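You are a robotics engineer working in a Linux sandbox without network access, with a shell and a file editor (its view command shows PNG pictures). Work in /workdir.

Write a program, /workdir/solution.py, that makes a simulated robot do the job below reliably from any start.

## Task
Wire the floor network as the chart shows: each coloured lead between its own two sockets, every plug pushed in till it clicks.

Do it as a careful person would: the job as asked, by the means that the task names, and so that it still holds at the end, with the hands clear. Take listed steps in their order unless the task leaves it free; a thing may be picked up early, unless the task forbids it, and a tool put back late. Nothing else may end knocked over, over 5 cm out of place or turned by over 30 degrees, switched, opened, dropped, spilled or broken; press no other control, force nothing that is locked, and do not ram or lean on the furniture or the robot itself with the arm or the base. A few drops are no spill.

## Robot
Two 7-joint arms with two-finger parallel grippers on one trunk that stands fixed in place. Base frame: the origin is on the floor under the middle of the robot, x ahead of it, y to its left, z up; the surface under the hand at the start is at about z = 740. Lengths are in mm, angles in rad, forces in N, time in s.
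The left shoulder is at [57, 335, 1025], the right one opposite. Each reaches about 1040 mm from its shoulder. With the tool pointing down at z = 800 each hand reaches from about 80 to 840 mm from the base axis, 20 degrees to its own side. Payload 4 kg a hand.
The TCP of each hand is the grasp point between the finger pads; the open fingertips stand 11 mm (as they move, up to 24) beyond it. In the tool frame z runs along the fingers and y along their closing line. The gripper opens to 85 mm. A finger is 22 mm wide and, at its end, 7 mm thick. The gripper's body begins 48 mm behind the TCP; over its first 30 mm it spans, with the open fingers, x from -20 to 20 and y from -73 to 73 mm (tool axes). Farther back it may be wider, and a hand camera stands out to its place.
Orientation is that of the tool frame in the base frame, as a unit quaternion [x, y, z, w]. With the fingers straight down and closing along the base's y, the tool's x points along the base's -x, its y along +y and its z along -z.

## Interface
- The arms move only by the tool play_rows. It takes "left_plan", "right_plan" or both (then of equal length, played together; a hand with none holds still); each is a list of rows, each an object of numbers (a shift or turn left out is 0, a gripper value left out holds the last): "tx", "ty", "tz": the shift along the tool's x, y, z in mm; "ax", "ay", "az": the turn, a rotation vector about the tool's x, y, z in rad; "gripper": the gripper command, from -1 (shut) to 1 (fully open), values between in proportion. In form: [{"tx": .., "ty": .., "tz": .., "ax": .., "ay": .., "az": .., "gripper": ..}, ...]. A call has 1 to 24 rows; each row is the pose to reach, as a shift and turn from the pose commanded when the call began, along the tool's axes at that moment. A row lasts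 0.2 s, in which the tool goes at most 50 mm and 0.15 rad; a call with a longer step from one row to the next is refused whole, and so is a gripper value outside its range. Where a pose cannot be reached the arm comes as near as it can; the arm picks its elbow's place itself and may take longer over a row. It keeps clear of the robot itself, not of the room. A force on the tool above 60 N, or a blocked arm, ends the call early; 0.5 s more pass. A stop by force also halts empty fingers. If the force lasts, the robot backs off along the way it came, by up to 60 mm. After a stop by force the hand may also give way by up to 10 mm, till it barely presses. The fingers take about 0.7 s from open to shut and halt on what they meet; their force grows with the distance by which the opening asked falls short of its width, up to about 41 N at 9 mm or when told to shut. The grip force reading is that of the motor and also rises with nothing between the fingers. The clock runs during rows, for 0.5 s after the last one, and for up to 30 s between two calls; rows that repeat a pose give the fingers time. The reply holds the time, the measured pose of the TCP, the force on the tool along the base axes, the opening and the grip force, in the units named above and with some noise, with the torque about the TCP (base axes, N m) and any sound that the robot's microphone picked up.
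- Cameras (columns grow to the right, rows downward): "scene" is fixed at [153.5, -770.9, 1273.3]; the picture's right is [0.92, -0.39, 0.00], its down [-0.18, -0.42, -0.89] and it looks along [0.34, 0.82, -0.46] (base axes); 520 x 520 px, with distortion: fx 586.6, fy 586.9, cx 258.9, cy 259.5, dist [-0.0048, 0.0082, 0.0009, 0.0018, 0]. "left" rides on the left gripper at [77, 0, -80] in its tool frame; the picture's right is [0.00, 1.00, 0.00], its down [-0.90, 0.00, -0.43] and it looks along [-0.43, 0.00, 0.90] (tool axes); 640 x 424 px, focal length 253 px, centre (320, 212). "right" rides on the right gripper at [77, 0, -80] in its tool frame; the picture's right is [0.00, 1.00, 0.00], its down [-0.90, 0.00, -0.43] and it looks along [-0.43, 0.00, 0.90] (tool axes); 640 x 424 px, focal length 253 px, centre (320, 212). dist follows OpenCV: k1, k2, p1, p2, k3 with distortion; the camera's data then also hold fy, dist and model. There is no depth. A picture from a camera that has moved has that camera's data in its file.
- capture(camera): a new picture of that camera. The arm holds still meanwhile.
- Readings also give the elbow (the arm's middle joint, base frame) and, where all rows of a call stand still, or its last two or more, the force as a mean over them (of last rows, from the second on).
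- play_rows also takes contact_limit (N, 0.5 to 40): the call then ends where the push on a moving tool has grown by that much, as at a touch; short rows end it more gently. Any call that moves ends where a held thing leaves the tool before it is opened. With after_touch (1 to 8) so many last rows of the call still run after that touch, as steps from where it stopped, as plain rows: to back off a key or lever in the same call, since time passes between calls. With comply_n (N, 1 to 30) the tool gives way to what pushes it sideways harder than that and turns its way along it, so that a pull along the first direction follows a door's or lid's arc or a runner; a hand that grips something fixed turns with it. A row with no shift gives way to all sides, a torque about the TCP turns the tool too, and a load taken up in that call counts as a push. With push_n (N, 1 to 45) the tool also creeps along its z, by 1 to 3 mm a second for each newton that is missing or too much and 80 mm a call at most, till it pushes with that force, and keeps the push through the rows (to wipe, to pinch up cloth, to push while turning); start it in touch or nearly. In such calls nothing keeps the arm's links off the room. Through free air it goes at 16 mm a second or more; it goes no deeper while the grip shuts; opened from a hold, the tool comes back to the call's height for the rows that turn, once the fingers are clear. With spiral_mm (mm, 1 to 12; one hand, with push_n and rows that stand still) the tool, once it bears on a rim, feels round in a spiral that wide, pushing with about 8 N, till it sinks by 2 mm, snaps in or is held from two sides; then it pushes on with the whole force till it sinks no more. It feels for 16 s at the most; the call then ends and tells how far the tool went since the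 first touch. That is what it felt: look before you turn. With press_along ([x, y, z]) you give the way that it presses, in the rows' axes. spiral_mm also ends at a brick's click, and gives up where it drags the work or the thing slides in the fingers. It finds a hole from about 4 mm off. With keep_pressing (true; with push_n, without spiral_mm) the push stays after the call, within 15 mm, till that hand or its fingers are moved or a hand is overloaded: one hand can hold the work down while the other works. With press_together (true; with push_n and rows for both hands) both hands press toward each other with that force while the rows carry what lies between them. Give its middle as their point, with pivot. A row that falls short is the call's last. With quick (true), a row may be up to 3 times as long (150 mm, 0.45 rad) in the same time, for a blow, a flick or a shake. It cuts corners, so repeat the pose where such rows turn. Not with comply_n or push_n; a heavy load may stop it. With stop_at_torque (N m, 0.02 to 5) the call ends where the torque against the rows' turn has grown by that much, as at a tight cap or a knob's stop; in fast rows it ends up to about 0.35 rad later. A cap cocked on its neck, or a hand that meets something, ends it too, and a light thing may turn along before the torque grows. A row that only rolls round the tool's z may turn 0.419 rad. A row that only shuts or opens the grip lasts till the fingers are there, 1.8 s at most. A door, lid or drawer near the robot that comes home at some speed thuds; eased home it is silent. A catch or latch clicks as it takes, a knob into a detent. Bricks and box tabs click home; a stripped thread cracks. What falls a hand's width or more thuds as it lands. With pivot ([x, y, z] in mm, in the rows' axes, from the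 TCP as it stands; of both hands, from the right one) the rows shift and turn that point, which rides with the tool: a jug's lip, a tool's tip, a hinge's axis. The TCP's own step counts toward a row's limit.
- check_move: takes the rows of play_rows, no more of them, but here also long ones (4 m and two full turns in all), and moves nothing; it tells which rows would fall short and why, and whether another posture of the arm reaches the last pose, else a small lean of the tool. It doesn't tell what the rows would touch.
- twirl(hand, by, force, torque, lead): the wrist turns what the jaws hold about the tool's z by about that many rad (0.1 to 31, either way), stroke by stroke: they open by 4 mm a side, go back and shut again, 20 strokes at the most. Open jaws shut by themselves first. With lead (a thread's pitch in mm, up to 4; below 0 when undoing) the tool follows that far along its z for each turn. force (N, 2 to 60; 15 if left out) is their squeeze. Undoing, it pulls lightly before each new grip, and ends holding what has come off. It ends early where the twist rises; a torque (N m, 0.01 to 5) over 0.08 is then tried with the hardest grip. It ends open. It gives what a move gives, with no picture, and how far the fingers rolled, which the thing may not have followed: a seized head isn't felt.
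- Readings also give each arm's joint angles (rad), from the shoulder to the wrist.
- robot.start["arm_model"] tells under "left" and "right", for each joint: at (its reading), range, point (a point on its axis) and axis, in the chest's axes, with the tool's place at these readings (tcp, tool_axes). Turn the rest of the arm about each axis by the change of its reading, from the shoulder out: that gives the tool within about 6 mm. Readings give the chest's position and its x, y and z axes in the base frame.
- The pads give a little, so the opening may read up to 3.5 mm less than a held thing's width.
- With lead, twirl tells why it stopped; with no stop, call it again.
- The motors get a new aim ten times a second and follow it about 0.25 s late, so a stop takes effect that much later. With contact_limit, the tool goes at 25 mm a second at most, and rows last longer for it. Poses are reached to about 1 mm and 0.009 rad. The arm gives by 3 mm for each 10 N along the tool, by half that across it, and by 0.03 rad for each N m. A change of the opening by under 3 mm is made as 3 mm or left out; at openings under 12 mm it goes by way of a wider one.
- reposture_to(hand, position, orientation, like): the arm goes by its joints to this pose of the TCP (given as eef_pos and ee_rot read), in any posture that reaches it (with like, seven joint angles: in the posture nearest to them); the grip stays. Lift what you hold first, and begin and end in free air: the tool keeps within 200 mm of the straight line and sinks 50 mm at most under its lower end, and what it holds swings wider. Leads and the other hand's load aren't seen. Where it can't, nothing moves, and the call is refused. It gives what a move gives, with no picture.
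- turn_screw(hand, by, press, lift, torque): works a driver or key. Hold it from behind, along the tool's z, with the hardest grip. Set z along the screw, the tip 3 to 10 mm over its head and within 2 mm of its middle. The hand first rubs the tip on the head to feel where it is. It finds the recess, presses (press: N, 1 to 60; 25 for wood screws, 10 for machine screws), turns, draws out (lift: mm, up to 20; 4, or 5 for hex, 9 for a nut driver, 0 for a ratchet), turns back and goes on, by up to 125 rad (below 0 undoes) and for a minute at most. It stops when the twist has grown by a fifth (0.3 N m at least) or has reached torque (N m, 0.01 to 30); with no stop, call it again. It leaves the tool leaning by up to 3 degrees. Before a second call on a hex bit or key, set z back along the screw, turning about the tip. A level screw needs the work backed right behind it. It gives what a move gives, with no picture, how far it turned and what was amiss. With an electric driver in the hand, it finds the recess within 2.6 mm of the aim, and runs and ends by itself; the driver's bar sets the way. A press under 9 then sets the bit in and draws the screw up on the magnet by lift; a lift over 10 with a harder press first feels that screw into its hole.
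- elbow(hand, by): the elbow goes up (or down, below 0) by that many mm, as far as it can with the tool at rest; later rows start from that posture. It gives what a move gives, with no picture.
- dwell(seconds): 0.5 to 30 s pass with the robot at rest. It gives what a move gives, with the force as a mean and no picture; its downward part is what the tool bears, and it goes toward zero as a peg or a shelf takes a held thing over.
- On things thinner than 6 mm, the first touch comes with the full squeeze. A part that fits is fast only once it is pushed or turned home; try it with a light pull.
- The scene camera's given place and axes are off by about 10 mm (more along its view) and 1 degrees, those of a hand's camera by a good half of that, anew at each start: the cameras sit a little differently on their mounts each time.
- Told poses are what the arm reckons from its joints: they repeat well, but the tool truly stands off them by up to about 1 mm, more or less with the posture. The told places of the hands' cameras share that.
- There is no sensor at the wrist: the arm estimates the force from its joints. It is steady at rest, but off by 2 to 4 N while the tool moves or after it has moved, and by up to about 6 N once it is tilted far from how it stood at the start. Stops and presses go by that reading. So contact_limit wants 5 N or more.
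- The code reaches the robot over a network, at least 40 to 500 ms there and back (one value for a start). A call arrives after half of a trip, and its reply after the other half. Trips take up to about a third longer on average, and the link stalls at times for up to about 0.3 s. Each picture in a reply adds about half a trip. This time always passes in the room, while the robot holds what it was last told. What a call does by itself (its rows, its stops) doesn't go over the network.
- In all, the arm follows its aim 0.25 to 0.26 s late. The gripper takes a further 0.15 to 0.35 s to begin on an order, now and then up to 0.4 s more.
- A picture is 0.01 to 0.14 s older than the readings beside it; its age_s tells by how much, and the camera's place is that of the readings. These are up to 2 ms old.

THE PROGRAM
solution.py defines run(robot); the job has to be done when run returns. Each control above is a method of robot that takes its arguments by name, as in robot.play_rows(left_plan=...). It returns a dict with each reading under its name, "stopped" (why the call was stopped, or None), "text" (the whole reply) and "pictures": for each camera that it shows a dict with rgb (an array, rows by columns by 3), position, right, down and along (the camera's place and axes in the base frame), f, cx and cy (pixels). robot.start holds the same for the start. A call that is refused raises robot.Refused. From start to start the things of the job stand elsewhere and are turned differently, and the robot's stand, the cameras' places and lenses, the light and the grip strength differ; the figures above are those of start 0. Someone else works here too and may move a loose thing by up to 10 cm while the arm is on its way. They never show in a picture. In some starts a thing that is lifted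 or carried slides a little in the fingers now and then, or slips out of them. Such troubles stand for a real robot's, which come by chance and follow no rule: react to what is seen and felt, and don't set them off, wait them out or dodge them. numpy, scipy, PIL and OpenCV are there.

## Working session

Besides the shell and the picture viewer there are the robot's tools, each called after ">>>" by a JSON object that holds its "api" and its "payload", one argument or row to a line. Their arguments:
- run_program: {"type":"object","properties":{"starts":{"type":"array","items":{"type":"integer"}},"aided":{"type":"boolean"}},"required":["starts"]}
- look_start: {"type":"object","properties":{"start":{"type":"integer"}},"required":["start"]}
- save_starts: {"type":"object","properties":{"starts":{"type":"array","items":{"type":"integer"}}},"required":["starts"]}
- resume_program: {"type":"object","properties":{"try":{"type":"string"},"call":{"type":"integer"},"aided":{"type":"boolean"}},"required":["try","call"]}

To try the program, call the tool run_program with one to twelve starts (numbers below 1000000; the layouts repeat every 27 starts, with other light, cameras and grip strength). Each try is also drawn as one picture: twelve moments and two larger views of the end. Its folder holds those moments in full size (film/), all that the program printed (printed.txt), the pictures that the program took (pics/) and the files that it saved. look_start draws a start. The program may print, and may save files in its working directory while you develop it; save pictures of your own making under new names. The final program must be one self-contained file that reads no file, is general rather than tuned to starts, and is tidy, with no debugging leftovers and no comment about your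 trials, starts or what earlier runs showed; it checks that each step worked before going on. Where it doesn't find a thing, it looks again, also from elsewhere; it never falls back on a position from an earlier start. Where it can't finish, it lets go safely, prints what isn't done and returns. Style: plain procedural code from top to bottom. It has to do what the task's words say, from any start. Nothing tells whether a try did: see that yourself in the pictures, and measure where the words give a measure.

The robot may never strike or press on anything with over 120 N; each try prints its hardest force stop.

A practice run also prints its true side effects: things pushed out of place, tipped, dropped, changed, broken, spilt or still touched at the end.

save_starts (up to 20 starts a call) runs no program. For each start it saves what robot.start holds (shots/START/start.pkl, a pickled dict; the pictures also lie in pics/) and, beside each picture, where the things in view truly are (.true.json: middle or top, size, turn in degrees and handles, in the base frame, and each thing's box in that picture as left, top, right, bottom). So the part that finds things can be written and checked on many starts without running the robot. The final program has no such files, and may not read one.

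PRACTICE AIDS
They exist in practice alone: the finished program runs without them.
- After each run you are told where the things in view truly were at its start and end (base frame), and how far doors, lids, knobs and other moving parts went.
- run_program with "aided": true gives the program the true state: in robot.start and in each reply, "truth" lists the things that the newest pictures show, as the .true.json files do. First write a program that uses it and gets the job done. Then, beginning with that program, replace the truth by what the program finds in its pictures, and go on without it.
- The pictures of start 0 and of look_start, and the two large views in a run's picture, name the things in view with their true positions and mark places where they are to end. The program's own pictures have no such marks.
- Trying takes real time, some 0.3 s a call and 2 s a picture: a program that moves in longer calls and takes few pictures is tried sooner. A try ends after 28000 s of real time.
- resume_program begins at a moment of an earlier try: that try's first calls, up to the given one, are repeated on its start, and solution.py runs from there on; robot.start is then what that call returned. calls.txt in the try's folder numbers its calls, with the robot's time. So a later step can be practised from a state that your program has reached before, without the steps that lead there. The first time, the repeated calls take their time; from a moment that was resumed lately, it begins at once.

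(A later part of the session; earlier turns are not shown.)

```bash
cd /workdir && sed -n 1,520p solution.py
```

```text
"""Wire the floor network: plug each coloured lead into the two sockets that the chart names.

Lengths are in mm, angles in rad, forces in N, all in the robot's base frame unless said otherwise.
"""
import itertools
import re

import cv2
import numpy as np
from scipy.ndimage import map_coordinates
from scipy.optimize import least_squares
from scipy.spatial.transform import Rotation as Rot

UP = np.array([0.0, 0.0, 1.0])
SIDE = {'left': 1, 'right': -1}
OTHER = {'left': 'right', 'right': 'left'}

# The sockets lie in one row; this is each one's place along it, growing to the right.
SOCKETS = {**{f'ROOM {201 + i}': -278.0 + 32 * i for i in range(6)},
           **{f'HUB {name}': -32.0 + 32 * i for i, name in enumerate(['1', '2', '3', '4', '5', 'UP'])},
           'MODEM LAN': 238.0, 'MODEM LINE': 270.0}
SOCKET_HEIGHT = 42.0

# Blocks by their lowest and highest corners: along the row, before it, above the table.
TABLE = ((-575, -95, -1), (600, 294, 0))
BOXES = ((-312, -80, 17), (302, 1, 68))
PLANK = ((-332, -90, -99), (340, 3, 18))
BEHIND = ((-700, -500, -99), (700, -95, 280))

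# A plug is placed by the middle of its coloured boot.
AXIS_HEIGHT = 6.5
NOSE_TIP = 27.0

FINGER_TIP = 23.5
GRASP_OPENING = 23.0
WIDE_OPENING = 36.0
CARRY_HEIGHT = 82.0
STAND_OFF = 16.0
TRIES = 4
ROUNDS = 3


def heading(yaw):
    return np.array([np.cos(yaw), np.sin(yaw), 0.0])


def wrap(angle):
    return (angle + np.pi) % (2 * np.pi) - np.pi


def tool_rot(yaw, pitch=0.0, roll=0.0):
    """Fingers down and leaning forward by pitch, the camera behind them, the whole rolled about the heading."""
    return Rot.from_euler('ZXY', [yaw, roll, -pitch]).as_matrix() * [-1, 1, -1]


def socket_place(board, along):
    """The board is (x, y, z, yaw): the origin of the socket row and the heading into the sockets."""
    return board[:3] + np.multiply.outer(along, heading(board[3] - np.pi / 2))


def board_place(board, along, before, height):
    return socket_place(board, along) - before * heading(board[3]) + (height - SOCKET_HEIGHT) * UP


def table_height(board):
    return board[2] - SOCKET_HEIGHT


def on_board(board, points):
    """Points as (along the row, in front of the sockets, above the table)."""
    axes = np.c_[heading(board[3] - np.pi / 2), -heading(board[3]), UP]
    return (points - board[:3]) @ axes + SOCKET_HEIGHT * UP


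# ---------------------------------------------------------------- cameras

def make_view(picture, mount, opening=0.0):
    """A picture with its camera's pose, corrected by the mount's shift and turn, and the fingers' opening."""
    u, _, vt = np.linalg.svd(np.c_[picture['right'], picture['down'], picture['along']])
    axes = u @ vt
    return dict(rgb=picture['rgb'], f=picture['f'], c=np.array([picture['cx'], picture['cy']]) - 0.5, opening=opening,
                p=np.asarray(picture['position'], float) + axes @ mount[:3],
                R=axes @ Rot.from_rotvec(mount[3:]).as_matrix())


def project(view, points):
    q = (points - view['p']) @ view['R']
    return q[..., :2] / np.maximum(q[..., 2:], 1.0) * view['f'] + view['c']


def on_plane(view, pixels, z):
    rays = np.concatenate([(pixels - view['c']) / view['f'], np.ones(pixels.shape[:-1] + (1,))], -1) @ view['R'].T
    return view['p'] + rays * ((z - view['p'][2]) / rays[..., 2:])


def free_pixels(view):
    """255 where the camera's own black gripper is not in the way."""
    if 'free' not in view:
        light = cv2.GaussianBlur(view['rgb'].max(-1), (0, 0), 1.0)
        dark = cv2.morphologyEx((light < 0.45 * np.median(light)).astype(np.uint8), cv2.MORPH_OPEN, np.ones((3, 3)))
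        labels = cv2.connectedComponents(dark)[1]
        rows, columns = np.indices(dark.shape)
        widest = np.interp(rows, (235, 288, 312, 424), (50, 62, 138, 320)) + 1.4 * view['opening']
        own = np.isin(labels, np.setdiff1d(labels[-3:], [0])) & (rows >= 235) & (np.abs(columns - 320) < widest)
        view['free'] = np.where(cv2.dilate(own.astype(np.uint8), np.ones((13, 13))) > 0, 0, 255).astype(np.uint8)
    return view['free']


def resample(view, origin, row_step, column_step, shape, image=None):
    """A flat map whose [i, j] shows the point origin + i row_step + j column_step, and where that was seen."""
    lens = np.array([[view['f'], 0, view['c'][0]], [0, view['f'], view['c'][1]], [0, 0, 1]])
    warp = lens @ view['R'].T @ np.c_[column_step, row_step, np.asarray(origin) - view['p']]
    flags = cv2.INTER_LINEAR | cv2.WARP_INVERSE_MAP
    flat = cv2.warpPerspective(view['rgb'] if image is None else image, warp, shape[::-1], flags=flags)
    seen = cv2.warpPerspective(free_pixels(view), warp, shape[::-1], flags=flags) == 255
    ahead = np.add.outer(warp[2, 1] * np.arange(shape[0]), warp[2, 0] * np.arange(shape[1])) + warp[2, 2] > 0
    return flat, seen & ahead


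def best_match(score, least):
    """How far the peak of a square score map lies from its middle, or None if it is weak or on the rim."""
    i, j = np.unravel_index(score.argmax(), score.shape)
    reach = len(score) // 2
    if score[i, j] < least or max(abs(i - reach), abs(j - reach)) == reach:
        return None
    before, after = score[[i - 1, i], [j, j - 1]], score[[i + 1, i], [j, j + 1]]
    return [i - reach, j - reach] + 0.5 * (before - after) / (before + after - 2 * score[i, j] - 1e-9)


def table_grain(view, origin, half):
    """The fine pattern of the table top at 1 mm a pixel, and where a patch of it is free of other things."""
    flat, seen = resample(view, origin, [1, 0, 0], [0, 1, 0], (620, 700))
    logs = np.log(flat.astype(np.float32) + 8)
    grey = logs.mean(-1)
    tint = cv2.GaussianBlur(logs - grey[..., None], (0, 0), 1.5)
    plain = np.abs(tint - np.median(tint[seen], 0)).max(-1) < 0.15
    grain = cv2.GaussianBlur(grey, (0, 0), 0.8) - cv2.GaussianBlur(grey, (0, 0), 5)
    good = (seen & plain & (np.abs(grain) < 0.4)).astype(np.uint8)
    return grain, cv2.erode(good, np.ones((2 * half + 1, 2 * half + 1))) > 0


def calibrate(pictures, middle):
    """The camera's mount and the table's height with which the table's pattern agrees between the pictures.

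    Also gives the misfit that remains, in mm.
    """
    guess, half = np.r_[np.zeros(6), 740.0], 12
    for search in (24, 5, 3):
        views = [make_view(picture, guess[:6]) for picture in pictures]
        origin = np.array([middle[0] - 310, middle[1] - 350, guess[6]])
        maps = [table_grain(view, origin, half) for view in views]
        pairs, wide = [], half + search
        for i, j in itertools.combinations(range(len(views)), 2):
            found = []
            for a, b in np.argwhere((maps[i][1] & maps[j][1])[40:-40:18, 40:-40:18]) * 18 + 40:
                patch = maps[i][0][a - half:a + half + 1, b - half:b + half + 1]
                region = maps[j][0][a - wide:a + wide + 1, b - wide:b + wide + 1]
                shift = best_match(cv2.matchTemplate(region, patch, cv2.TM_CCOEFF_NORMED), 0.65)
                if shift is not None:
                    found.append([[a, b, 0], [a + shift[0], b + shift[1], 0]])
            if found:
                found = np.array(found) + origin
                pairs.append((i, j, project(views[i], found[:, 0]), project(views[j], found[:, 1])))
        if len(pairs) < len(views):
            return guess[:6], guess[6], np.inf

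        def misfit(x):
            trial = [make_view(picture, x[:6]) for picture in pictures]
            return np.concatenate([(on_plane(trial[i], a, x[6]) - on_plane(trial[j], b, x[6]))[:, :2].ravel()
                                   for i, j, a, b in pairs])

        fit = least_squares(misfit, guess, loss='cauchy', f_scale=2.0 if search > 10 else 0.5, x_scale='jac')
        guess = fit.x
    return guess[:6], guess[6], np.median(np.abs(fit.fun))


# ---------------------------------------------------------------- the socket row

def rough_board(views, top):
    """The place and heading at which a comb of dark socket mouths fits the pictures best."""
    cell, size = 2.0, 800
    origin = np.array([600 - size * cell / 2, -size * cell / 2, top + SOCKET_HEIGHT])
    total, count = np.zeros((2, size, size), np.float32)
    for view in views:
        light = np.log(cv2.GaussianBlur(view['rgb'].max(-1).astype(np.float32), (0, 0), 0.7) + 8)
        pits = np.minimum(cv2.morphologyEx(light, cv2.MORPH_BLACKHAT, np.ones((1, 25))), 0.8)
        flat, seen = resample(view, origin, [cell, 0, 0], [0, cell, 0], (size, size), pits)
        total += flat * seen
        count += seen
    dark = total / (count + 0.5)
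    gap = np.abs(np.add.outer(np.arange(-294, 300, cell), list(SOCKETS.values())))
    comb = np.tile((2.0 * (gap < 8) - (gap < 16)).sum(1), (4, 1)).astype(np.float32)
    best, board = -np.inf, None
    for degrees in np.arange(-35, 35, 0.5):
        turn = cv2.getRotationMatrix2D((size / 2, size / 2), degrees, 1)
        turned = cv2.warpAffine(dark, turn, (size, size), flags=cv2.INTER_LINEAR | cv2.WARP_INVERSE_MAP)
        _, score, _, (j, i) = cv2.minMaxLoc(cv2.matchTemplate(turned, comb, cv2.TM_CCORR))
        if score > best:
            column, row = turn @ [j + 294 / cell, i + 1.5, 1]
            best, board = score, np.r_[origin + [row * cell, column * cell, 0], np.radians(degrees)]
    return board


def socket_pixel(view, board, along, search):
    """Where the dark mouth of an empty socket shows in the view, or None."""
    cell, centre, right = 0.5, socket_place(board, along), heading(board[3] - np.pi / 2)
    ray = centre - view['p']
    if ray @ heading(board[3]) < 0.4 * np.linalg.norm(ray):
        return None
    i, j = np.mgrid[-14:15, -20:21] * cell
    mouth = cv2.GaussianBlur(((np.abs(i) < 4.8) & (np.abs(j) < 6.6)).astype(np.float32), (0, 0), 1.5)
    reach = int(search / cell)
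    corner = centre + cell * ((14 + reach) * UP - (20 + reach) * right)
    patch, seen = resample(view, corner, -cell * UP, cell * right, (29 + 2 * reach, 41 + 2 * reach))
    if not seen.all():
        return None
    shift = best_match(cv2.matchTemplate(-patch.max(-1).astype(np.float32), mouth, cv2.TM_CCOEFF_NORMED), 0.7)
    return None if shift is None else project(view, centre + cell * (shift[1] * right - shift[0] * UP))


def fine_board(views, board, sway):
    """The board fitted to the single socket mouths, and how many were seen. It may differ by about sway."""
    start = board
    for search in (6.0, 3.0):
        sights = [(view, along, socket_pixel(view, board, along, search))
                  for view in views for along in SOCKETS.values()]
        sights = [sight for sight in sights if sight[2] is not None]

        def misfit(trial):
            errors = [project(view, socket_place(trial, along)) - pixel for view, along, pixel in sights]
            return np.concatenate(errors + [0.5 * (trial - start) / sway * [1, 1, 1, 300]])

        board = least_squares(misfit, board, loss='soft_l1', f_scale=0.5, x_scale=[1, 1, 1, 0.003]).x
    return board, len(sights)


# ---------------------------------------------------------------- colours

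# Each lead's tint against the table top, as log(red / green) and log(blue / green).
TINTS = {'red': (1.0, 0.08), 'green': (-0.51, -0.36), 'blue': (-0.29, 0.68), 'yellow': (0.26, -0.98)}


def corners(low, high):
    return np.array(list(itertools.product(*zip(low, high))), float)


def backdrop(view, board):
    """Where the picture shows the table top, where the plank, and where anything but the gripper and the chart."""
    rows, columns = view['rgb'].shape[:2]
    pixels = np.stack(np.meshgrid(np.arange(columns), np.arange(rows)), -1)
    eye = on_board(board, view['p'])
    rays = np.dstack([(pixels - view['c']) / view['f'], np.ones((rows, columns))]) @ view['R'].T
    rays = (on_board(board, view['p'] + rays) - eye).astype(np.float32) + 1e-9

    def distance_to(low, high):
        a, b = (low - eye).astype(np.float32) / rays, (high - eye).astype(np.float32) / rays
        enter, leave = np.minimum(a, b).max(-1), np.maximum(a, b).min(-1)
        return np.where((enter <= leave) & (leave > 0), enter, np.inf)

    table, boxes, plank, behind = (distance_to(*block) for block in (TABLE, BOXES, PLANK, BEHIND))
    free = free_pixels(view) > 0
    return (free & (table < np.minimum(boxes, plank)), free & (plank < np.minimum(table, boxes)),
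            free & (np.min([table, boxes, plank], 0) <= behind))


def colour_map(tint, colour, least):
    """From 0 to 1, how surely each tint is this colour, given the least share of its full strength that counts."""
    pure = np.float32(TINTS[colour])
    share = tint @ pure / (pure @ pure)
    agrees = share * np.linalg.norm(pure) / (np.linalg.norm(tint, axis=-1) + 1e-6)
    return np.clip((share - least) / 0.45, 0, 1) * np.clip((agrees - 0.72 - 0.4 * least) / 0.08, 0, 1)


def add_colours(view, board):
    """Give the view a map from 0 to 1 for each lead's colour, where it is valid, and where other leads hide it.

    Pale noses count as white.
    """
    table, plank, open_view = backdrop(view, board)
    rgb = view['rgb']
    usual = np.median(rgb[table] if table.sum() > 500 else rgb.reshape(-1, 3), 0).astype(np.float32)
    logs = np.log(cv2.GaussianBlur(rgb.astype(np.float32), (0, 0), 0.6) + 6)
    against = logs - np.log(usual + 6)
    tint = view['tint'] = against[..., [0, 2]] - against[..., 1:2]
    strength = np.linalg.norm(tint, axis=-1)
    least = np.where(table, 0.2, 0.4).astype(np.float32)
    for colour in TINTS:
        view[colour] = colour_map(tint, colour, least)
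    bare = (table & (strength < 0.3)).astype(np.float32)[..., None]
    nearby = cv2.blur(rgb * bare + 1e-3 * usual, (31, 31)) / (cv2.blur(bare, (31, 31))[..., None] + 1e-3)
    ground = cv2.medianBlur(np.where(bare > 0, rgb, nearby).astype(np.uint8), 61).astype(np.float32)
    level, ground = logs @ np.float32([1, -1, 1]), np.log(ground + 6) @ np.float32([1, -1, 1])
    pale = (level - ground) / np.clip(2 * (np.log(261) - ground), 0.45, 1)  # glare leaves less room for contrast
    view['white'] = np.clip((pale - 0.15) / 0.25, 0, 1) * np.clip((0.45 - strength) / 0.1, 0, 1)
    view['valid'] = {**{colour: open_view for colour in TINTS}, 'white': table | plank}
    labels, boxes = cv2.connectedComponentsWithStats(((view['white'] > 0.7) & (table | plank)).astype(np.uint8))[1:3]
    leads = {colour: view[colour] for colour in TINTS}
    leads['white'] = (boxes[:, 2:4].max(1) > 60)[labels] & (labels > 0)  # too long to be a nose
    view['hidden'] = {colour: sum(leads[other] for other in leads if other != colour) for colour in leads}
    return view


# ---------------------------------------------------------------- plugs

def ring(x, radius):
    turn = np.arange(8) * np.pi / 4
    return np.c_[np.full(8, x), radius * np.cos(turn), radius * np.sin(turn)]


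BOOT = np.vstack([corners(-half, half) for half in np.array([12.2, 6.2, 5.7]) + 0.8 * np.eye(3)])
BOOT_TOP = corners((-12.3, -6.4, 6.0), (12.6, 6.4, 6.1))
NOSE = corners((13, -5.8, -4), (NOSE_TIP, 5.8, 4))
NOSE_TOP = corners((13, -5.4, 3.9), (22, 5.4, 4))
CONE = np.vstack([ring(-13, 4.6), ring(-23, 3.3)])
CABLE = np.vstack([ring(-23, 3.3), ring(-45, 9)])
SURROUND = np.vstack([corners((-17, -11, -9), (NOSE_TIP + 4, 11, 9)), ring(-26, 7)])


def seated_plug(board, name):
    return dict(at=board_place(board, SOCKETS[name], 16, SOCKET_HEIGHT), yaw=board[3], tilt=0.0, roll=0.0)


def lying_flat(board, plug):
    return {**plug, 'at': np.r_[plug['at'][:2], table_height(board) + AXIS_HEIGHT], 'tilt': 0.0, 'roll': 0.0}


def plug_axes(plug):
    return Rot.from_euler('ZYX', [plug['yaw'], -plug['tilt'], plug['roll']]).as_matrix()


def silhouette(view, points, pixels, blur):
    """How far each pixel is covered by the convex body with these corners, from 0 to 1."""
    shown = project(view, points)
    hull = shown[cv2.convexHull(shown.astype(np.float32), returnPoints=False)[:, 0]]
    edges = np.roll(hull, -1, 0) - hull
    inward = edges[:, ::-1] * [-1, 1] / (np.linalg.norm(edges, axis=1, keepdims=True) + 1e-9)
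    depth = (pixels @ inward.T - (hull * inward).sum(1)).min(1)
    return 0.5 + 0.5 * np.tanh(depth / blur)


def plug_pixels(view, plug, margin):
    """The pixels round a plug that no other lead, box or finger hides."""
    mask = np.zeros(view['white'].shape, np.uint8)
    shown = project(view, plug['at'] + margin * SURROUND @ plug_axes(plug).T)
    cv2.fillConvexPoly(mask, cv2.convexHull(np.clip(shown, -2000, 2000).round().astype(np.int32)), 1)
    hidden = cv2.dilate((view['hidden'][plug['colour']] > 0.3).astype(np.uint8), np.ones((3, 3))) > 0
    return np.argwhere((mask > 0) & view['valid'][plug['colour']] & ~hidden)[:, ::-1]


def fit_plug(views, board, plug, firmness=1.0):
    """Move the plug's model until its outline fits the colour maps of all views. Adds how well it fits.

    The firmness says how much the plug is held level and at its given height.
    """
    def posed(x):
        return {**plug, 'at': x[:3], 'yaw': x[3], 'tilt': x[4], 'roll': x[5]}

    def compare(x, shots, blur):
        """For each pixel: how much colour it must show, how much it may show, and how much it does."""
        axes, bounds = plug_axes(posed(x)), []
        for view, pixels, own, pale in shots:
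            def cover(*parts):
                return np.max([silhouette(view, x[:3] + part @ axes.T, pixels, blur) for part in parts], 0)

            if plug['colour'] == 'white':
                bounds.append((cover(BOOT_TOP, NOSE_TOP), cover(BOOT, NOSE, CONE, CABLE), own))
            else:
                body = cover(BOOT, CONE)
                bounds.append((body, np.maximum(body, cover(CABLE)), own))
                bounds.append(0.4 * np.array([cover(NOSE_TOP) * (1 - body), cover(NOSE), pale]))
        return np.concatenate(bounds, axis=1)

    def misfit(x, shots, blur):
        must, may, seen = compare(x, shots, blur)
        unlevel = np.array([(x[2] - height) / 4, x[4] / 0.12, x[5] / 0.2])
        return np.r_[np.clip(seen, must, may) - seen, firmness * unlevel]

    x, height = np.r_[plug['at'], plug['yaw'], plug['tilt'], plug['roll']], plug['at'][2]
    low, high = x + np.multiply.outer([-1, 1], [15, 15, 12, 0.6, 0.8, 0.8])
    low[2] = min(table_height(board) + AXIS_HEIGHT - 2, height - 1)
    for blur, margin in ((3.0, 1.35), (1.0, 1.0)):
        shots = []
        for view in views:
            pixels = plug_pixels(view, posed(x), margin)
            maps = [cv2.GaussianBlur(view[name], (0, 0), 0.7 * blur) for name in (plug['colour'], 'white')]
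            shots.append((view, pixels, *(image[pixels[:, 1], pixels[:, 0]] for image in maps)))
        x = least_squares(misfit, x, args=(shots, blur), bounds=(low, high), x_scale=[1, 1, 1, 0.05, 0.05, 0.1],
                          max_nfev=15, ftol=1e-3).x
    must, may, seen = compare(x, shots, 1.0)
    return {**posed(x), 'fit': 1 - (np.abs(np.clip(seen, must, may) - seen).sum() + 5) / (must.sum() + 5)}


def settle_plug(views, board, plug):
    """The plug fitted to the views, and as lying flat on the table if they allow that."""
    free = fit_plug(views, board, plug)
    if free['at'][2] > table_height(board) + AXIS_HEIGHT + 6:
        return free
    flat = fit_plug(views, board, lying_flat(board, free), 100.0)
    return flat if flat['fit'] > free['fit'] - 0.06 else free


def gold_shown(views, plug):
    """How much more golden the end of the nose's upper face is than its root."""
    axes = plug_axes(plug)
    strip = np.array([[(x, y, 4.0) for y in (-2.5, 0, 2.5)] for x in (18, 19, 23, 24, 25, 26)])
    total, weight = 0.0, 0.05
    for view in views:
        sight = view['p'] - plug['at']
        facing = max(0.0, axes[:, 2] @ sight / np.linalg.norm(sight) - 0.15)
        columns, rows = np.moveaxis(project(view, plug['at'] + strip @ axes.T), -1, 0)
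        gold = map_coordinates(view['tint'] @ [1, -1], [rows, columns], order=1).mean(1)
        total += facing * (gold[2:].max() - gold[:2].mean())
        weight += facing
    return total / weight


def faces_contacts(view, pose):
    """Whether the nose that a hand in this pose holds turns its golden, striped face to that hand's camera."""
    p, R = pose
    face = resample(view, p + R @ [4, -4, FINGER_TIP - 15], 0.25 * R[:, 2], 0.25 * R[:, 1], (50, 32))[0]
    logs = np.log(face.astype(np.float32) + 6)
    grey, gold = logs.mean(-1), (logs[..., 0] - logs[..., 2]).mean(1)
    stripes = np.median(np.abs(grey - cv2.blur(grey, (7, 1))), 1).max()
    band = cv2.morphologyEx(gold[None], cv2.MORPH_TOPHAT, np.ones((1, 21)), borderType=cv2.BORDER_REPLICATE).max()
    return 4 * stripes + band > 0.21


# ---------------------------------------------------------------- a map of the leads

CELL = 1.5
LEVELS = np.arange(3.0, 90, 4.5)


def hull(views, board, corner, colour, lenient):
    """Where all views agree on a colour, by level, distance before the row and place along it.

    If lenient, a view has no say where another lead is in its way.
    """
    steps, shape = (-CELL * heading(board[3]), CELL * heading(board[3] - np.pi / 2)), (290, 440)
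    images = [np.dstack([view[colour], view[colour] + lenient * view['hidden'][colour], view['valid'][colour]])
              for view in views]
    layers = []
    for level in LEVELS:
        flats = [resample(view, board_place(board, *corner, level), *steps, shape, image.astype(np.float32))[0]
                 for view, image in zip(views, images)]
        shown, possible, seen = np.moveaxis(flats, -1, 0)
        seen = seen > 0.99
        layers.append(np.minimum(np.where(seen, possible, 1).min(0), (shown * seen).max(0)) * (seen.sum(0) >= 2))
    return np.array(layers)


def thickness(layers):
    """The share of a disc as wide as a plug that is filled, round each cell."""
    disc = cv2.getStructuringElement(cv2.MORPH_ELLIPSE, (9, 9)).astype(np.float32)
    return np.array([cv2.filter2D(layer, -1, disc / disc.sum()) for layer in layers])


def map_leads(views, board, middle, colour, fixed):
    """Maps of one lead without its seated plug, and of what the others put in a finger's way: lying flat, or higher."""
    for view, name in itertools.product(views, fixed):
        columns, rows = plug_pixels(view, {**seated_plug(board, name), 'colour': colour}, 1.0).T
        view['valid'][colour] = view['valid'][colour].copy()
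        view['valid'][colour][rows, columns] = False
    corner = np.array([middle - 330.0, -90.0])
    others = 0
    for other in {'white', *TINTS} - {colour}:
        others = np.maximum(others, hull(views, board, corner, other, False))
    plugs = cv2.dilate((thickness(others[1:3]).max(0) > 0.75).astype(np.float32), np.ones((7, 7)))
    return dict(views=views, board=board, corner=corner, colour=colour, fixed=fixed,
                own=hull(views, board, corner, colour, True),
                flat=others[0], high=np.maximum(plugs, np.clip(2 * others[LEVELS > 22].max(0) - 1, 0, 1)))


def read_map(scan, flat, points):
    """The values of a flat map below these points."""
    columns, rows = np.moveaxis((on_board(scan['board'], points)[..., :2] - scan['corner']) / CELL, -1, 0)
    return map_coordinates(flat, [rows, columns], order=1)


def trace_cable(scan, at, yaw):
    """Points 5 mm apart on the curve that best follows the cable back from a plug, and its colour at each."""
    flat = cv2.GaussianBlur(scan['own'][LEVELS < on_board(scan['board'], at)[2] + 12].max(0), (0, 0), 1.0)
    paths, yaws, scores = (at - 20 * heading(yaw))[None, None], np.array([yaw]), np.zeros(1)
    turns = np.linspace(-0.24, 0.24, 7)
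    for _ in range(28):
        yaws = np.add.outer(yaws, turns).ravel()
        paths = np.repeat(paths, len(turns), 0)
        ends = paths[:, -1] - 5 * np.c_[np.cos(yaws), np.sin(yaws), 0 * yaws]
        scores = np.add.outer(scores, -3 * turns ** 2).ravel() + read_map(scan, flat, ends)
        best = np.argsort(-scores)[:60]
        paths, yaws, scores = np.concatenate([paths, ends[:, None]], 1)[best], yaws[best], scores[best]
    return paths[0], read_map(scan, flat, paths[0])


def has_cable(scan, at, yaw):
    """From 0 to 1, how surely a cable leaves a plug with this heading at its back."""
    return min(1.0, trace_cable(scan, at, yaw)[1][2:11].mean() / 0.5)


def blob_axis(scan, flat, at):
    """The direction in which a plug's blob is longest; which end is its nose remains open."""
    yaws = np.radians(np.arange(0, 180, 5))
    ways = np.c_[np.cos(yaws), np.sin(yaws), 0 * yaws]
    length = read_map(scan, flat, at + np.multiply.outer(np.r_[-22:-7, 8:23], ways)).mean(0)
    return yaws[(length - 0.5 * np.roll(length, len(yaws) // 2)).argmax()]


def find_plugs(scan):
    """The loose plugs of the scan's lead, the likeliest first."""
    board, colour = scan['board'], scan['colour']
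    thick = thickness(scan['own']) - np.float32(0.001 * LEVELS[:, None, None])
    rows, columns = np.indices(thick.shape[1:])
    plugs = []
    for _ in range(12):
        level, row, column = np.unravel_index(thick.argmax(), thick.shape)
        peak = thick[level, row, column]
        if peak < (0.72 if any(plug['score'] > 0.8 for plug in plugs) else 0.5):
            break
        near = np.hypot(rows - row, columns - column) < 20 / CELL
        centre = np.average(np.argwhere(near), 0, np.maximum(thick[level][near] - 0.8 * peak, 0))
```

```bash
cd /workdir && sed -n 520,1010p solution.py
```

```text
        centre = np.average(np.argwhere(near), 0, np.maximum(thick[level][near] - 0.8 * peak, 0))
        thick[:, near] = 0
        along, before = scan['corner'] + CELL * centre[::-1]
        at = board_place(board, along, before, max(AXIS_HEIGHT, LEVELS[level] - (6 if colour == 'white' else 2)))
        for yaw in blob_axis(scan, scan['own'][level], at) + np.array([0, np.pi]):
            if has_cable(scan, at, yaw) > 0.4:
                guess = at - 4 * heading(yaw) * (colour == 'white')
                plug = settle_plug(scan['views'], board, dict(colour=colour, at=guess, yaw=yaw, tilt=0.0, roll=0.0))
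                plugs.append({**plug, 'score': plug['fit'] * has_cable(scan, plug['at'], plug['yaw'])})
    plugs.sort(key=lambda plug: -plug['score'])
    return [plug for i, plug in enumerate(plugs)
            if plug['score'] > 0.5 and all(np.linalg.norm(plug['at'] - other['at']) > 25 for other in plugs[:i])]


def patch(at, yaw, lengthwise, crosswise):
    """The points of a level grid round a place."""
    return at + np.array([x * heading(yaw) + y * heading(yaw + np.pi / 2) for x in lengthwise for y in crosswise])


def crowding(scan, kind, at, yaw):
    """How many square mm of the fingers' room on both sides of a plug the other leads take up."""
    room = patch(at, yaw, np.arange(-22, 15, 2), np.r_[-20:-7:2, 8:21:2])
    return 4 * read_map(scan, scan[kind], room).sum()


def lead_at_socket(views, board, colour, name):
    """From 0 to 1, how well the views show a lead coming out of a socket."""
    shown = []
    for before in (38, 44, 50, 56):
        places = np.array([board_place(board, SOCKETS[name] + beside, before, height)
                           for beside in np.arange(-8, 9, 2) for height in np.arange(34, 47, 2)])
        agreed = np.ones(len(places))
        for view in views:
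            image = np.where(view['valid'][colour], view[colour], 1.0)
            agreed = np.minimum(agreed, map_coordinates(image, project(view, places).T[::-1], order=1, cval=1.0))
        shown.append(agreed.max())
    return np.mean(shown)


# ---------------------------------------------------------------- the chart

# OpenCV's font serves for letters, but its digits differ too much from printed ones.
DIGITS = [row.split() for row in """
    ...##...  ..####..  ..####..  ....###.  .######.  ..####..
    .####...  .######.  .######.  ....###.  .######.  .######.
    ##.##...  ##....##  ##....##  ...####.  .##.....  .##...##
    ...##...  ......##  ......##  ..##.##.  .##.....  ##......
    ...##...  ......##  .....###  ..#..##.  ##......  ##......
    ...##...  .....###  ...####.  .##..##.  #######.  #######.
    ...##...  ....###.  ...####.  .#...##.  ###..###  ###..###
    ...##...  ...###..  .....###  ##...##.  ......##  ##....##
    ...##...  ..###...  ......##  ########  ......##  ##....##
    ...##...  .##.....  ##....##  ########  ##....##  ###...##
    ########  ########  ########  .....##.  ########  .######.
    ########  ########  ..####..  .....##.  ..####..  ..####..""".strip().splitlines()]


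def label_ends(sheet, colour):
    """The left and right end of a lead's coloured label on the chart, in pixels; or None."""
    logs = np.log(cv2.GaussianBlur(sheet.astype(np.float32), (0, 0), 0.6) + 6)
    against = logs - np.median(logs[80:260, 220:420], (0, 1))
    shown = colour_map(against[..., [0, 2]] - against[..., 1:2], colour, 0.3) > 0.5
    whole = cv2.morphologyEx(cv2.medianBlur(shown.astype(np.uint8), 5), cv2.MORPH_CLOSE, np.ones((1, 81)))
    for outline in cv2.findContours(whole, cv2.RETR_EXTERNAL, cv2.CHAIN_APPROX_SIMPLE)[0]:
        box = cv2.minAreaRect(outline)
        width, length = sorted(box[1])
        if 100 < length < 170 and 15 < width < 36 and cv2.contourArea(cv2.convexHull(outline)) > 0.8 * width * length:
            return np.array(sorted(cv2.boxPoints(box).tolist())).reshape(2, 2, 2).mean(1)
    return None


def cut_out(ink):
    """The lettering alone, stretched to a fixed size with a blank rim, and where it began and ended."""
    x, y, width, height = cv2.boundingRect((ink > 0.5 * ink.max()).astype(np.uint8))
    line = cv2.resize(ink[y:y + max(height, 1), x:x + max(width, 1)], (200, 36), interpolation=cv2.INTER_AREA)
    return cv2.GaussianBlur(np.pad(line, ((4, 4), (20, 20))), (0, 0), 1.2), x, x + width


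def glyph(letter):
    if letter in '123456':
        dots = np.float32([[dot == '#' for dot in row[int(letter) - 1]] for row in DIGITS])
        return np.pad(cv2.resize(dots, (50, 74)), ((0, 0), (5, 5)))
    canvas = np.zeros((74, cv2.getTextSize(letter, cv2.FONT_HERSHEY_SIMPLEX, 3, 1)[0][0]), np.float32)
    return cv2.putText(canvas, letter, (0, 68), cv2.FONT_HERSHEY_SIMPLEX, 3, 1, 10)


def likeness(ink, name):
    """How well a line of lettering matches a name, letter by letter. The last letter tells most."""
    glyphs = [glyph(letter) for letter in name]
    (drawn, first, last), line = cut_out(np.hstack(glyphs)), cut_out(ink)[0]
    edges = 20 + 200 * (np.cumsum([0] + [shape.shape[1] for shape in glyphs]) - first) // (last - first)
    scores = [cv2.matchTemplate(line[:, a - 8:b + 8], drawn[2:-2, a:b], cv2.TM_CCOEFF_NORMED).max()
              for letter, a, b in zip(name, edges, edges[1:]) if letter != ' ']
    return (np.mean(scores) + scores[-1]) / 2


def read_row(sheet, warp, row):
    """The two sockets named on either side of a row's label, and how well the worse one matched."""
    names, scores = [], []
    for left, right in ((-192, -70), (70, 173)):
        cell = warp @ [[0.5, 0, left], [0, 0.5, 32 * row - 14], [0, 0, 1]]
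        size = (2 * (right - left), 56)
        grey = cv2.warpPerspective(sheet, cell, size, flags=cv2.INTER_CUBIC | cv2.WARP_INVERSE_MAP).mean(-1)
        ink = np.float32(1 - (grey + 1) / cv2.morphologyEx(grey + 1, cv2.MORPH_CLOSE, np.ones((25, 25))))
        score, name = max((likeness(ink, name), name) for name in SOCKETS)
        names.append(name)
        scores.append(score)
    return min(scores), sorted(names, key=SOCKETS.get)


def read_chart(view, board):
    """Each lead's two sockets, the left one first, from a view of the chart that leans behind the boxes; or None."""
    down, right = -0.48 * heading(board[3]) - 0.88 * UP, heading(board[3] - np.pi / 2)
    sheet = resample(view, board_place(board, -490, -305, 290), down, right, (340, 640))[0]
    ends = [label_ends(sheet, colour) for colour in TINTS]
    if any(end is None for end in ends):
        return None
    heights = np.mean(ends, 1)[:, 1]
    rows = np.round((heights - heights.min()) / max(np.median(np.diff(np.sort(heights))), 20)).astype(int)
    spare = set(range(rows.max() - 4, 5)) - set(rows)
    warp = cv2.findHomography(np.float32([(x, 32 * row) for row in rows for x in (-64, 64)]), np.vstack(ends))[0]
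    if warp is None or not spare:
        return None
    lines = {colour: read_row(sheet, warp, row) for colour, row in zip(TINTS, rows)}
    lines['white'] = max(read_row(sheet, warp, row) for row in spare)
    named = {name for score, names in lines.values() for name in names if score > 0.55}
    return {colour: names for colour, (_, names) in lines.items()} if len(named) == 2 * len(lines) else None


# ---------------------------------------------------------------- the arms

def arm_geometry(start, hand):
    model = start['arm_model'][hand]
    point = np.array(model['point'])
    joints = [point[1], point[3], point[5], np.array(model['tcp'])]
    return dict(side=SIDE[hand], shoulder=np.array([*point[0][:2], point[1][2]]) + start['chest position'],
                links=np.linalg.norm(np.diff(joints, axis=0), axis=1), limit=np.array(model['range'])[:, 1])


def joint_angles(arm, poses, swivel, flipped):
    """The joints for each pose, with the elbow swung outward by swivel and the wrist bent one way or the other."""
    place, axes = np.array([p for p, _ in poses], float), np.array([R for _, R in poses])
    upper, fore, tool = arm['links']
    reach = place - tool * axes[:, :, 2] - arm['shoulder']
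    span = np.linalg.norm(reach, axis=1, keepdims=True)
    ahead = reach / span
    bend = np.arccos(np.clip((span[:, 0] ** 2 - upper ** 2 - fore ** 2) / (2 * upper * fore), -1, 1))
    lift = np.arccos(np.clip((upper ** 2 + span ** 2 - fore ** 2) / (2 * upper * span), -1, 1))
    above = UP - ahead[:, 2:] * ahead
    above /= np.linalg.norm(above, axis=1, keepdims=True)
    side = arm['side']
    outward = np.cos(swivel) * above + np.sin(swivel) * side * np.cross(above, ahead)
    along, hinge = np.cos(lift) * ahead + np.sin(lift) * outward, np.cross(outward, ahead)
    shoulder = Rot.from_matrix(np.stack([np.cross(hinge, along), hinge, along], -1))
    forearm = shoulder * Rot.from_rotvec(np.outer(bend, [0, 1, 0]))
    wrist = (forearm.inv() * Rot.from_matrix(axes * [-1, -1, 1])).as_euler('ZYZ')
    if flipped:
        wrist = wrist * [1, -1, 1] + [np.pi, 0, np.pi]
    return wrap(np.c_[shoulder.as_euler('ZYZ'), bend, wrist] * [-side, 1, side, 1, side, 1, side])


def joint_room(arm, path):
    """How far a path of joint angles stays from the joints' ends and from a straight elbow or wrist."""
    path = np.unwrap(path, axis=0)
    return min((arm['limit'] - np.abs(path)).min(), path[:, 3].min() - 0.15, np.abs(path[:, 5]).min() - 0.1)


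def pose_of(job, hand):
    now = job['now']
    return np.array(now[hand + '_eef_pos'], float), Rot.from_quat(now[hand + '_ee_rot']).as_matrix()


def hand_along(job):
    """The working hand's place along the socket row."""
    return on_board(job['board'][job['hand']], pose_of(job, job['hand'])[0])[0]


def in_steps(poses, shift, turn):
    """The poses after the first, with more between them so that no step is longer than shift and turn."""
    steps = []
    for (p, R), (goal, goal_rot) in zip(poses, poses[1:]):
        rotation = Rot.from_matrix(R.T @ goal_rot).as_rotvec()
        count = int(max(np.linalg.norm(goal - p) / shift, np.linalg.norm(rotation) / turn)) + 1
        for part in np.arange(1, count + 1) / count:
            steps.append((p + part * (goal - p), R @ Rot.from_rotvec(part * rotation).as_matrix()))
    return steps


def as_rows(start, poses):
    p, R = start
    moves = [np.r_[R.T @ (goal - p), Rot.from_matrix(R.T @ goal_rot).as_rotvec()] for goal, goal_rot in poses]
    return [dict(zip(('tx', 'ty', 'tz', 'ax', 'ay', 'az'), map(float, row))) for row in moves]


def note_reply(job, reply):
    """Keep a reply's readings and add its sounds to those heard so far."""
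    job['now'] = reply
    job['heard'] += re.findall('snap|pop', str(reply.get('heard')))
    return reply


def play(job, hand, rows, **options):
    note_reply(job, job['robot'].play_rows(**{hand + '_plan': rows}, **options))
    return job['now']


def move(job, hand, poses, shift=45.0, **options):
    """Go through the poses on straight lines; True if the hand arrived."""
    steps = in_steps([pose_of(job, hand)] + poses, shift, 0.13)
    for first in range(0, len(steps), 23):
        part = steps[first:first + 23]
        rows = as_rows(pose_of(job, hand), part)
        if play(job, hand, rows + rows[-1:], **options)['stopped']:
            return False
        lag = np.linalg.norm(pose_of(job, hand)[0] - part[-1][0])
        if 2.5 < lag < 30:
            rows = as_rows(pose_of(job, hand), in_steps([pose_of(job, hand), part[-1]], shift, 0.13)[:23])
            play(job, hand, rows + rows[-1:], **options)
        if np.linalg.norm(pose_of(job, hand)[0] - part[-1][0]) > 4:
            return False
    return True


def in_reach(job, hand, poses):
    start = pose_of(job, hand)
    reply = job['robot'].check_move(**{hand + '_plan': as_rows(start, poses)})
    return 'fall short' not in reply['text']


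def set_jaws(job, hand, opening):
    """Open or shut the fingers and give the width that they reached."""
    for _ in range(3):
        if not play(job, hand, [dict(gripper=2 * opening / 85 - 1)] * 3)['stopped']:
            break
    return job['now'][hand + '_width']


def reposture(job, hand, pose, swivel, flipped):
    like = joint_angles(job['arm'][hand], [pose], swivel, flipped)[0]
    try:
        note_reply(job, job['robot'].reposture_to(hand=hand, position=pose[0].tolist(), like=like.tolist(),
                                                  orientation=Rot.from_matrix(pose[1]).as_quat().tolist()))
    except job['robot'].Refused:
        return False
    return not job['now']['stopped']


def look(job, hand):
    reply = job['robot'].capture(camera=hand)
    view = make_view(reply['pictures'][hand], job['mount'][hand], job['now'][hand + '_width'])
    return add_colours(view, job['board'][hand])


def look_from(job, hand, poses):
    """A view from each pose; the hand stands at the first."""
    views = [look(job, hand)]
    for pose in poses[1:]:
        move(job, hand, [pose])
        views.append(look(job, hand))
    return views


def station(hand):
    """A pose in free air, well before the board, at which the arm may change its posture."""
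    return np.array([410.0, 250.0 * SIDE[hand], 950.0]), tool_rot(0.0, 0.3)


def rise(job, hand, height=900.0):
    """Straight up out of the reach of the boxes and leads."""
    p, R = pose_of(job, hand)
    if p[2] < height - 10:
        move(job, hand, [(np.r_[p[:2], height], R)])


def park(job, hand):
    """Take a hand out of the other's way, keeping its posture."""
    rise(job, hand)
    move(job, hand, [(np.array([430.0, 590.0 * SIDE[hand], 990.0]), pose_of(job, hand)[1])])


# ---------------------------------------------------------------- planning a grasp

def hand_outline(opening):
    """Points on the gripper, its camera and the wrist, in the tool's frame."""
    back = np.r_[0:110:6, 110:340:15]
    knots, half = [0, 38, 48, 70, 90, 110, 150, 340], opening / 2
    wide = np.interp(back, knots, [half + 7, half + 13, half + 33, half / 2 + 56, 68, 68, 48, 48])
    deep = np.interp(back, knots, [11, 11, 18, 20, 20, 40, 48, 48])
    body = [np.c_[x * deep, y * wide, FINGER_TIP - back] for x in (-1, 1) for y in (-1, 0, 1)]
    camera = list(itertools.product((58, 98), (-23, 23), (-70, -105)))
    return np.vstack(body + [camera])


def clearance(job, hand, pose, opening):
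    """How far the hand stays from the boxes, their plank, the things behind them and the seated plugs."""
    p, R = pose
    points = on_board(job['board'][hand], p + hand_outline(opening) @ R.T)
    seated = [((SOCKETS[name] - 7, 0, 35), (SOCKETS[name] + 7, 50, 49)) for name in job['seated']]
    blocks = np.array([BOXES, PLANK, BEHIND] + seated)
    return min(np.maximum(low - points, points - high).max(1).min() for low, high in blocks)


def grasp_pose(plug, pitch):
    """The fingers astride the boot, their lowest corner just above its underside, or above a cable that flanks it."""
    lean = pitch + plug['tilt']
    R = tool_rot(plug['yaw'], lean)
    height = (5.5 if plug.get('flanked') else 1.5) + 11 * abs(np.sin(lean)) - AXIS_HEIGHT
    return plug['at'] - 2.5 * heading(plug['yaw']) + height * UP - FINGER_TIP * R[:, 2], R


def held_tip(plug, pose):
    """The plug's tip in the tool's frame, once the fingers have shut on it in this pose."""
    p, R = pose
    return R.T @ (plug['at'] + NOSE_TIP * plug_axes(plug)[:, 0] - p) * [1, 0, 1]


def look_poses(job, hand, grasp):
    """Poses from which the camera sees a plug: from each side that has room, and last on the way down to it."""
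    p, R = grasp
    hover = p - 75 * R[:, 2]
    sides = [(hover + aside * R[:, 1] + 35 * UP, R) for aside in (-90, 90)]
    elbows = joint_angles(job['arm'][hand], sides, 0.5, False)[:, 3]
    return [pose for pose, elbow in zip(sides, elbows)
            if 0.4 < elbow < 2.45 and clearance(job, hand, pose, GRASP_OPENING) > 5] + [(hover, R)]


def holding(grip, tip, yaw, tilt=0.0):
    """The pose that puts the held plug's tip at a place, with this heading and with its nose raised by tilt."""
    R = tool_rot(yaw, grip['pitch'] + tilt)
    return tip - R @ grip['held'], R


def socket_route(name):
    """A route lists where a plug's tip is carried: along the row, before it, height, turn from the sockets."""
    return [(SOCKETS[name], STAND_OFF, height, 0.0) for height in (CARRY_HEIGHT, SOCKET_HEIGHT)]


def carry_poses(job, grasp, grip):
    """From the grasp back along the fingers, up to the height of the route, and along it."""
    board = job['board'][grip['hand']]
    onward = [holding(grip, board_place(board, *place), board[3] + turn) for *place, turn in grip['route']]
    p, R = grasp
    clear = p - 30 * R[:, 2]
    return [(clear, R), (np.r_[clear[:2], max(clear[2], onward[0][0][2])], R)] + onward


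def is_flipped(job, hand):
    return job['now'][hand + '_joint angles'][5] < 0


def path_room(job, hand, poses, swivel, flipped):
    """How much room the joints keep while an arm that is bent this way goes through the poses."""
    return joint_room(job['arm'][hand], joint_angles(job['arm'][hand], in_steps(poses, 80.0, 0.3), swivel, flipped))


def postures(job, hand, poses):
    """The ways to bend an arm that take it through the poses, each with a cost."""
    poses = in_steps([station(hand), *poses], 80.0, 0.3)
    crossing = max(0.0, *(-SIDE[hand] * p[1] for p, _ in poses))
    ways = []
    for flipped, swivel in itertools.product((False, True), np.arange(-0.1, 1.2, 0.2)):
        room = joint_room(job['arm'][hand], joint_angles(job['arm'][hand], poses, swivel, flipped))
        cost = (4 * max(0.0, 0.4 - room) + 0.3 * abs(swivel - 0.5) + crossing / 400
                + 0.25 * (hand != job['hand']) + 0.15 * (flipped != is_flipped(job, hand)))
        if room > 0.05:
            ways.append(dict(hand=hand, swivel=swivel, flipped=flipped, cost=cost))
    return ways


def cheapest(ways):
    return min(ways, key=lambda way: way['cost'], default=None)


def best_first(options):
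    """The choices of a list of (cost, choice), the cheapest first."""
    return [choice for _, choice in sorted(options, key=lambda option: option[0])]


def plan_grasp(job, plug, route):
    """The best way to take the plug along a route: which hand, how it leans and how its arm is bent; or None."""
    plans = []
    for hand, pitch in itertools.product(SIDE, (0.15, 0.25, 0.35, 0.5, 0.65)):
        grasp = grasp_pose(plug, pitch)
        carry = carry_poses(job, grasp, dict(hand=hand, pitch=pitch, route=route, held=held_tip(plug, grasp)))
        if min(clearance(job, hand, pose, GRASP_OPENING) for pose in (grasp, carry[-1])) < 3:
            continue
        p, R = carry[-1]
        beyond = (p + 40 * R @ [-np.cos(pitch), 0, np.sin(pitch)], R)
        for way in postures(job, hand, [*look_poses(job, hand, grasp), grasp, *carry, beyond]):
            liked = 0.1 if plug.get('flanked') else 0.3
            plans.append({**way, 'pitch': pitch, 'route': route, 'cost': way['cost'] + 2 * abs(pitch - liked)})
    return cheapest(plans)


def free_shifts(scan, plug):
    """The shifts that leave a plug well on the table and its lead slack, the shortest and least crowded first."""
    board = scan['board']
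    fixed = [socket_place(board, SOCKETS[name]) for name in scan['fixed']]
    options = []
    for length, turn in itertools.product((40, 65, 95, 130), np.arange(12) * np.pi / 6):
        shift = length * heading(plug['yaw'] + turn)
        goal = plug['at'] + shift
        along, before, _ = on_board(board, goal)
        taut = any(np.linalg.norm(goal - end) > max(420, np.linalg.norm(plug['at'] - end)) for end in fixed)
        if -530 < along < 570 and 30 < before < 255 and not taut:
            crowd = [crowding(scan, 'high', at, plug['yaw']) / 40 + crowding(scan, 'flat', at, plug['yaw']) / 200
                     for at in plug['at'] + np.outer([0.4, 0.7, 1, 1.15], shift)]
            options.append((np.dot(crowd, [0.2, 0.4, 1, 0.4]) + length / 100 + 0.5 * (np.cos(turn) > 0.6), shift))
    return best_first(options)


def pressing_spots(scan, plug):
    """Places for a fingertip on a plug's cable or boot, the best first; the boot is for plugs that did not follow."""
    board = scan['board']
    cable, shown = trace_cable(scan, plug['at'], plug['yaw'])
    tops = [(np.r_[cable[i, :2], table_height(board) + 5], offset, i / 20)
            for i in range(4, len(cable), 2) if shown[i] > 0.4 for offset in (-7, 0, 7)]
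    tops += [(plug['at'] + AXIS_HEIGHT * UP, offset, -1.0 if plug['stuck'] else 1.2) for offset in (0, 6, 12)]
    spots = []
    for top, offset, cost in tops:
        spot = top - offset * heading(board[3])
        under = patch(spot, board[3], np.arange(-14, 15, 2), np.arange(-10, 11, 2))
        covered = 4 * read_map(scan, scan['flat'] + 3 * scan['high'], under).sum()
        if on_board(board, spot)[1] < 280:
            spots.append((cost + covered / 100 + abs(offset) / 50, spot))
    return best_first(spots)


def plan_slide(job, scan, plug, route):
    """How to slide a plug to where it can be taken: the arm's way, the poses onto its lead and the shift; or None."""
    board, spots = scan['board'], pressing_spots(scan, plug)
    for shift in free_shifts(scan, plug):
        swing = shift @ heading(plug['yaw'] + np.pi / 2) / 180
        outcomes = [{**plug, 'at': plug['at'] + part * shift, 'yaw': plug['yaw'] + turn}
                    for part, turn in ((0.7, 0.0), (1.0, swing))]
        if not all(plan_grasp(job, lying_flat(board, moved), route) for moved in outcomes):
            continue
        for spot, pitch in itertools.product(spots, (0.0, 0.15)):
            R = tool_rot(board[3], pitch)
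            poses = [(spot + part * shift - FINGER_TIP * R[:, 2], R) for part in (0.0, 0.5, 1.0)]
            descent = [(poses[0][0] + above, R) for above in (110 * UP - 40 * heading(board[3]), 50 * UP)]
            ways = [way for hand in SIDE if min(clearance(job, hand, pose, 0.0) for pose in poses) > 2
                    for way in postures(job, hand, descent + poses)]
            if ways:
                return cheapest(ways), descent + poses[:1], shift
    return None


def laying_routes(scan, plug):
    """Routes that draw a plug's lead nearly straight and end with the plug on a free spot, the best first."""
    board = scan['board']
    fixed = [SOCKETS[name] for name in scan['fixed']]
    root = np.array([fixed[0], 85.0]) if fixed else on_board(board, plug['at'] - 420 * heading(plug['yaw']))[:2]
    outward = np.sign(on_board(board, plug['at'])[0] - root[0])
    options = []
    for before, slack, share in itertools.product(range(110, 250, 25), (0, 40), (1.0, 0.6, 0.3)):
        far = root[0] + outward * np.sqrt(max(480 ** 2 - (before - root[1]) ** 2, 0))
        straight = -np.arctan2(far - root[0], root[1] - before)
        along, turn = far - outward * (slack + 70 * (1 - share)), share * straight
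        at = board_place(board, along, before, AXIS_HEIGHT) - NOSE_TIP * heading(board[3] + turn)
        crowd = crowding(scan, 'high', at, board[3] + turn) / 40 + crowding(scan, 'flat', at, board[3] + turn) / 60
        route = [(far, before, 50, straight), (along, before, 50, turn), (along, before, AXIS_HEIGHT, turn)]
        if -530 < along < 570:
            options.append((crowd + slack / 200 + 0.3 * (1 - share), route))
    return best_first(options)


def nose_poses(helper, tip, yaw, tilt):
    """The helping hand's way onto a plug's nose, with its camera to the side, and its quarter turns down and up."""
    side, facing = SIDE[helper], tool_rot(yaw + np.pi, np.pi / 2 - tilt)
    down, aside, up = facing @ Rot.from_rotvec(np.outer([0, 1, 2], side * np.pi / 2 * UP)).as_matrix()
    on, off = tip - np.outer([FINGER_TIP - 10, FINGER_TIP + 35], facing[:, 2])
    return [(off + [0, 130 * side, 70], aside), (off, aside), (on, aside), (on, down), (on, up)]


def plan_meeting(job, grip):
    """A place nearby, a heading and a tilt at which both hands can hold a plug with its lead slack; or None."""
    hand, helper = grip['hand'], OTHER[grip['hand']]
    side, start, board = SIDE[helper], pose_of(job, hand), job['board'][hand]
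    roots = [board_place(board, SOCKETS[name], 85, SOCKET_HEIGHT) for name in grip['scan']['fixed']]
    tips = [np.array([x, side * y, 885.0]) for x in (430, 470, 510) for y in range(-200, 251, 50)]
    options = []
    for tip, yaw, tilt in itertools.product(tips, side * np.array([0.7, 0.95, 1.2]), (0.2, 0.4, 0.6, 0.8)):
        offering, taking = [start, holding(grip, tip, yaw, tilt)], nose_poses(helper, tip, yaw, tilt)
        room = min(path_room(job, hand, offering, 0.5, is_flipped(job, hand)),
                   path_room(job, helper, taking, 0.5, False))
        slack = all(np.linalg.norm(tip - 80 * heading(yaw) - root) < 400 for root in roots)
        if slack and room > 0.1 and min(clearance(job, helper, pose, WIDE_OPENING) for pose in taking) > 10:
            near_edge = max(0.0, on_board(board, tip)[1] - 200) / 150
            cost = np.linalg.norm(tip - start[0]) / 400 + 4 * max(0.0, 0.3 - room) + abs(tilt - 0.6) / 4 + near_edge
            options.append((cost, (tip, yaw, tilt)))
```

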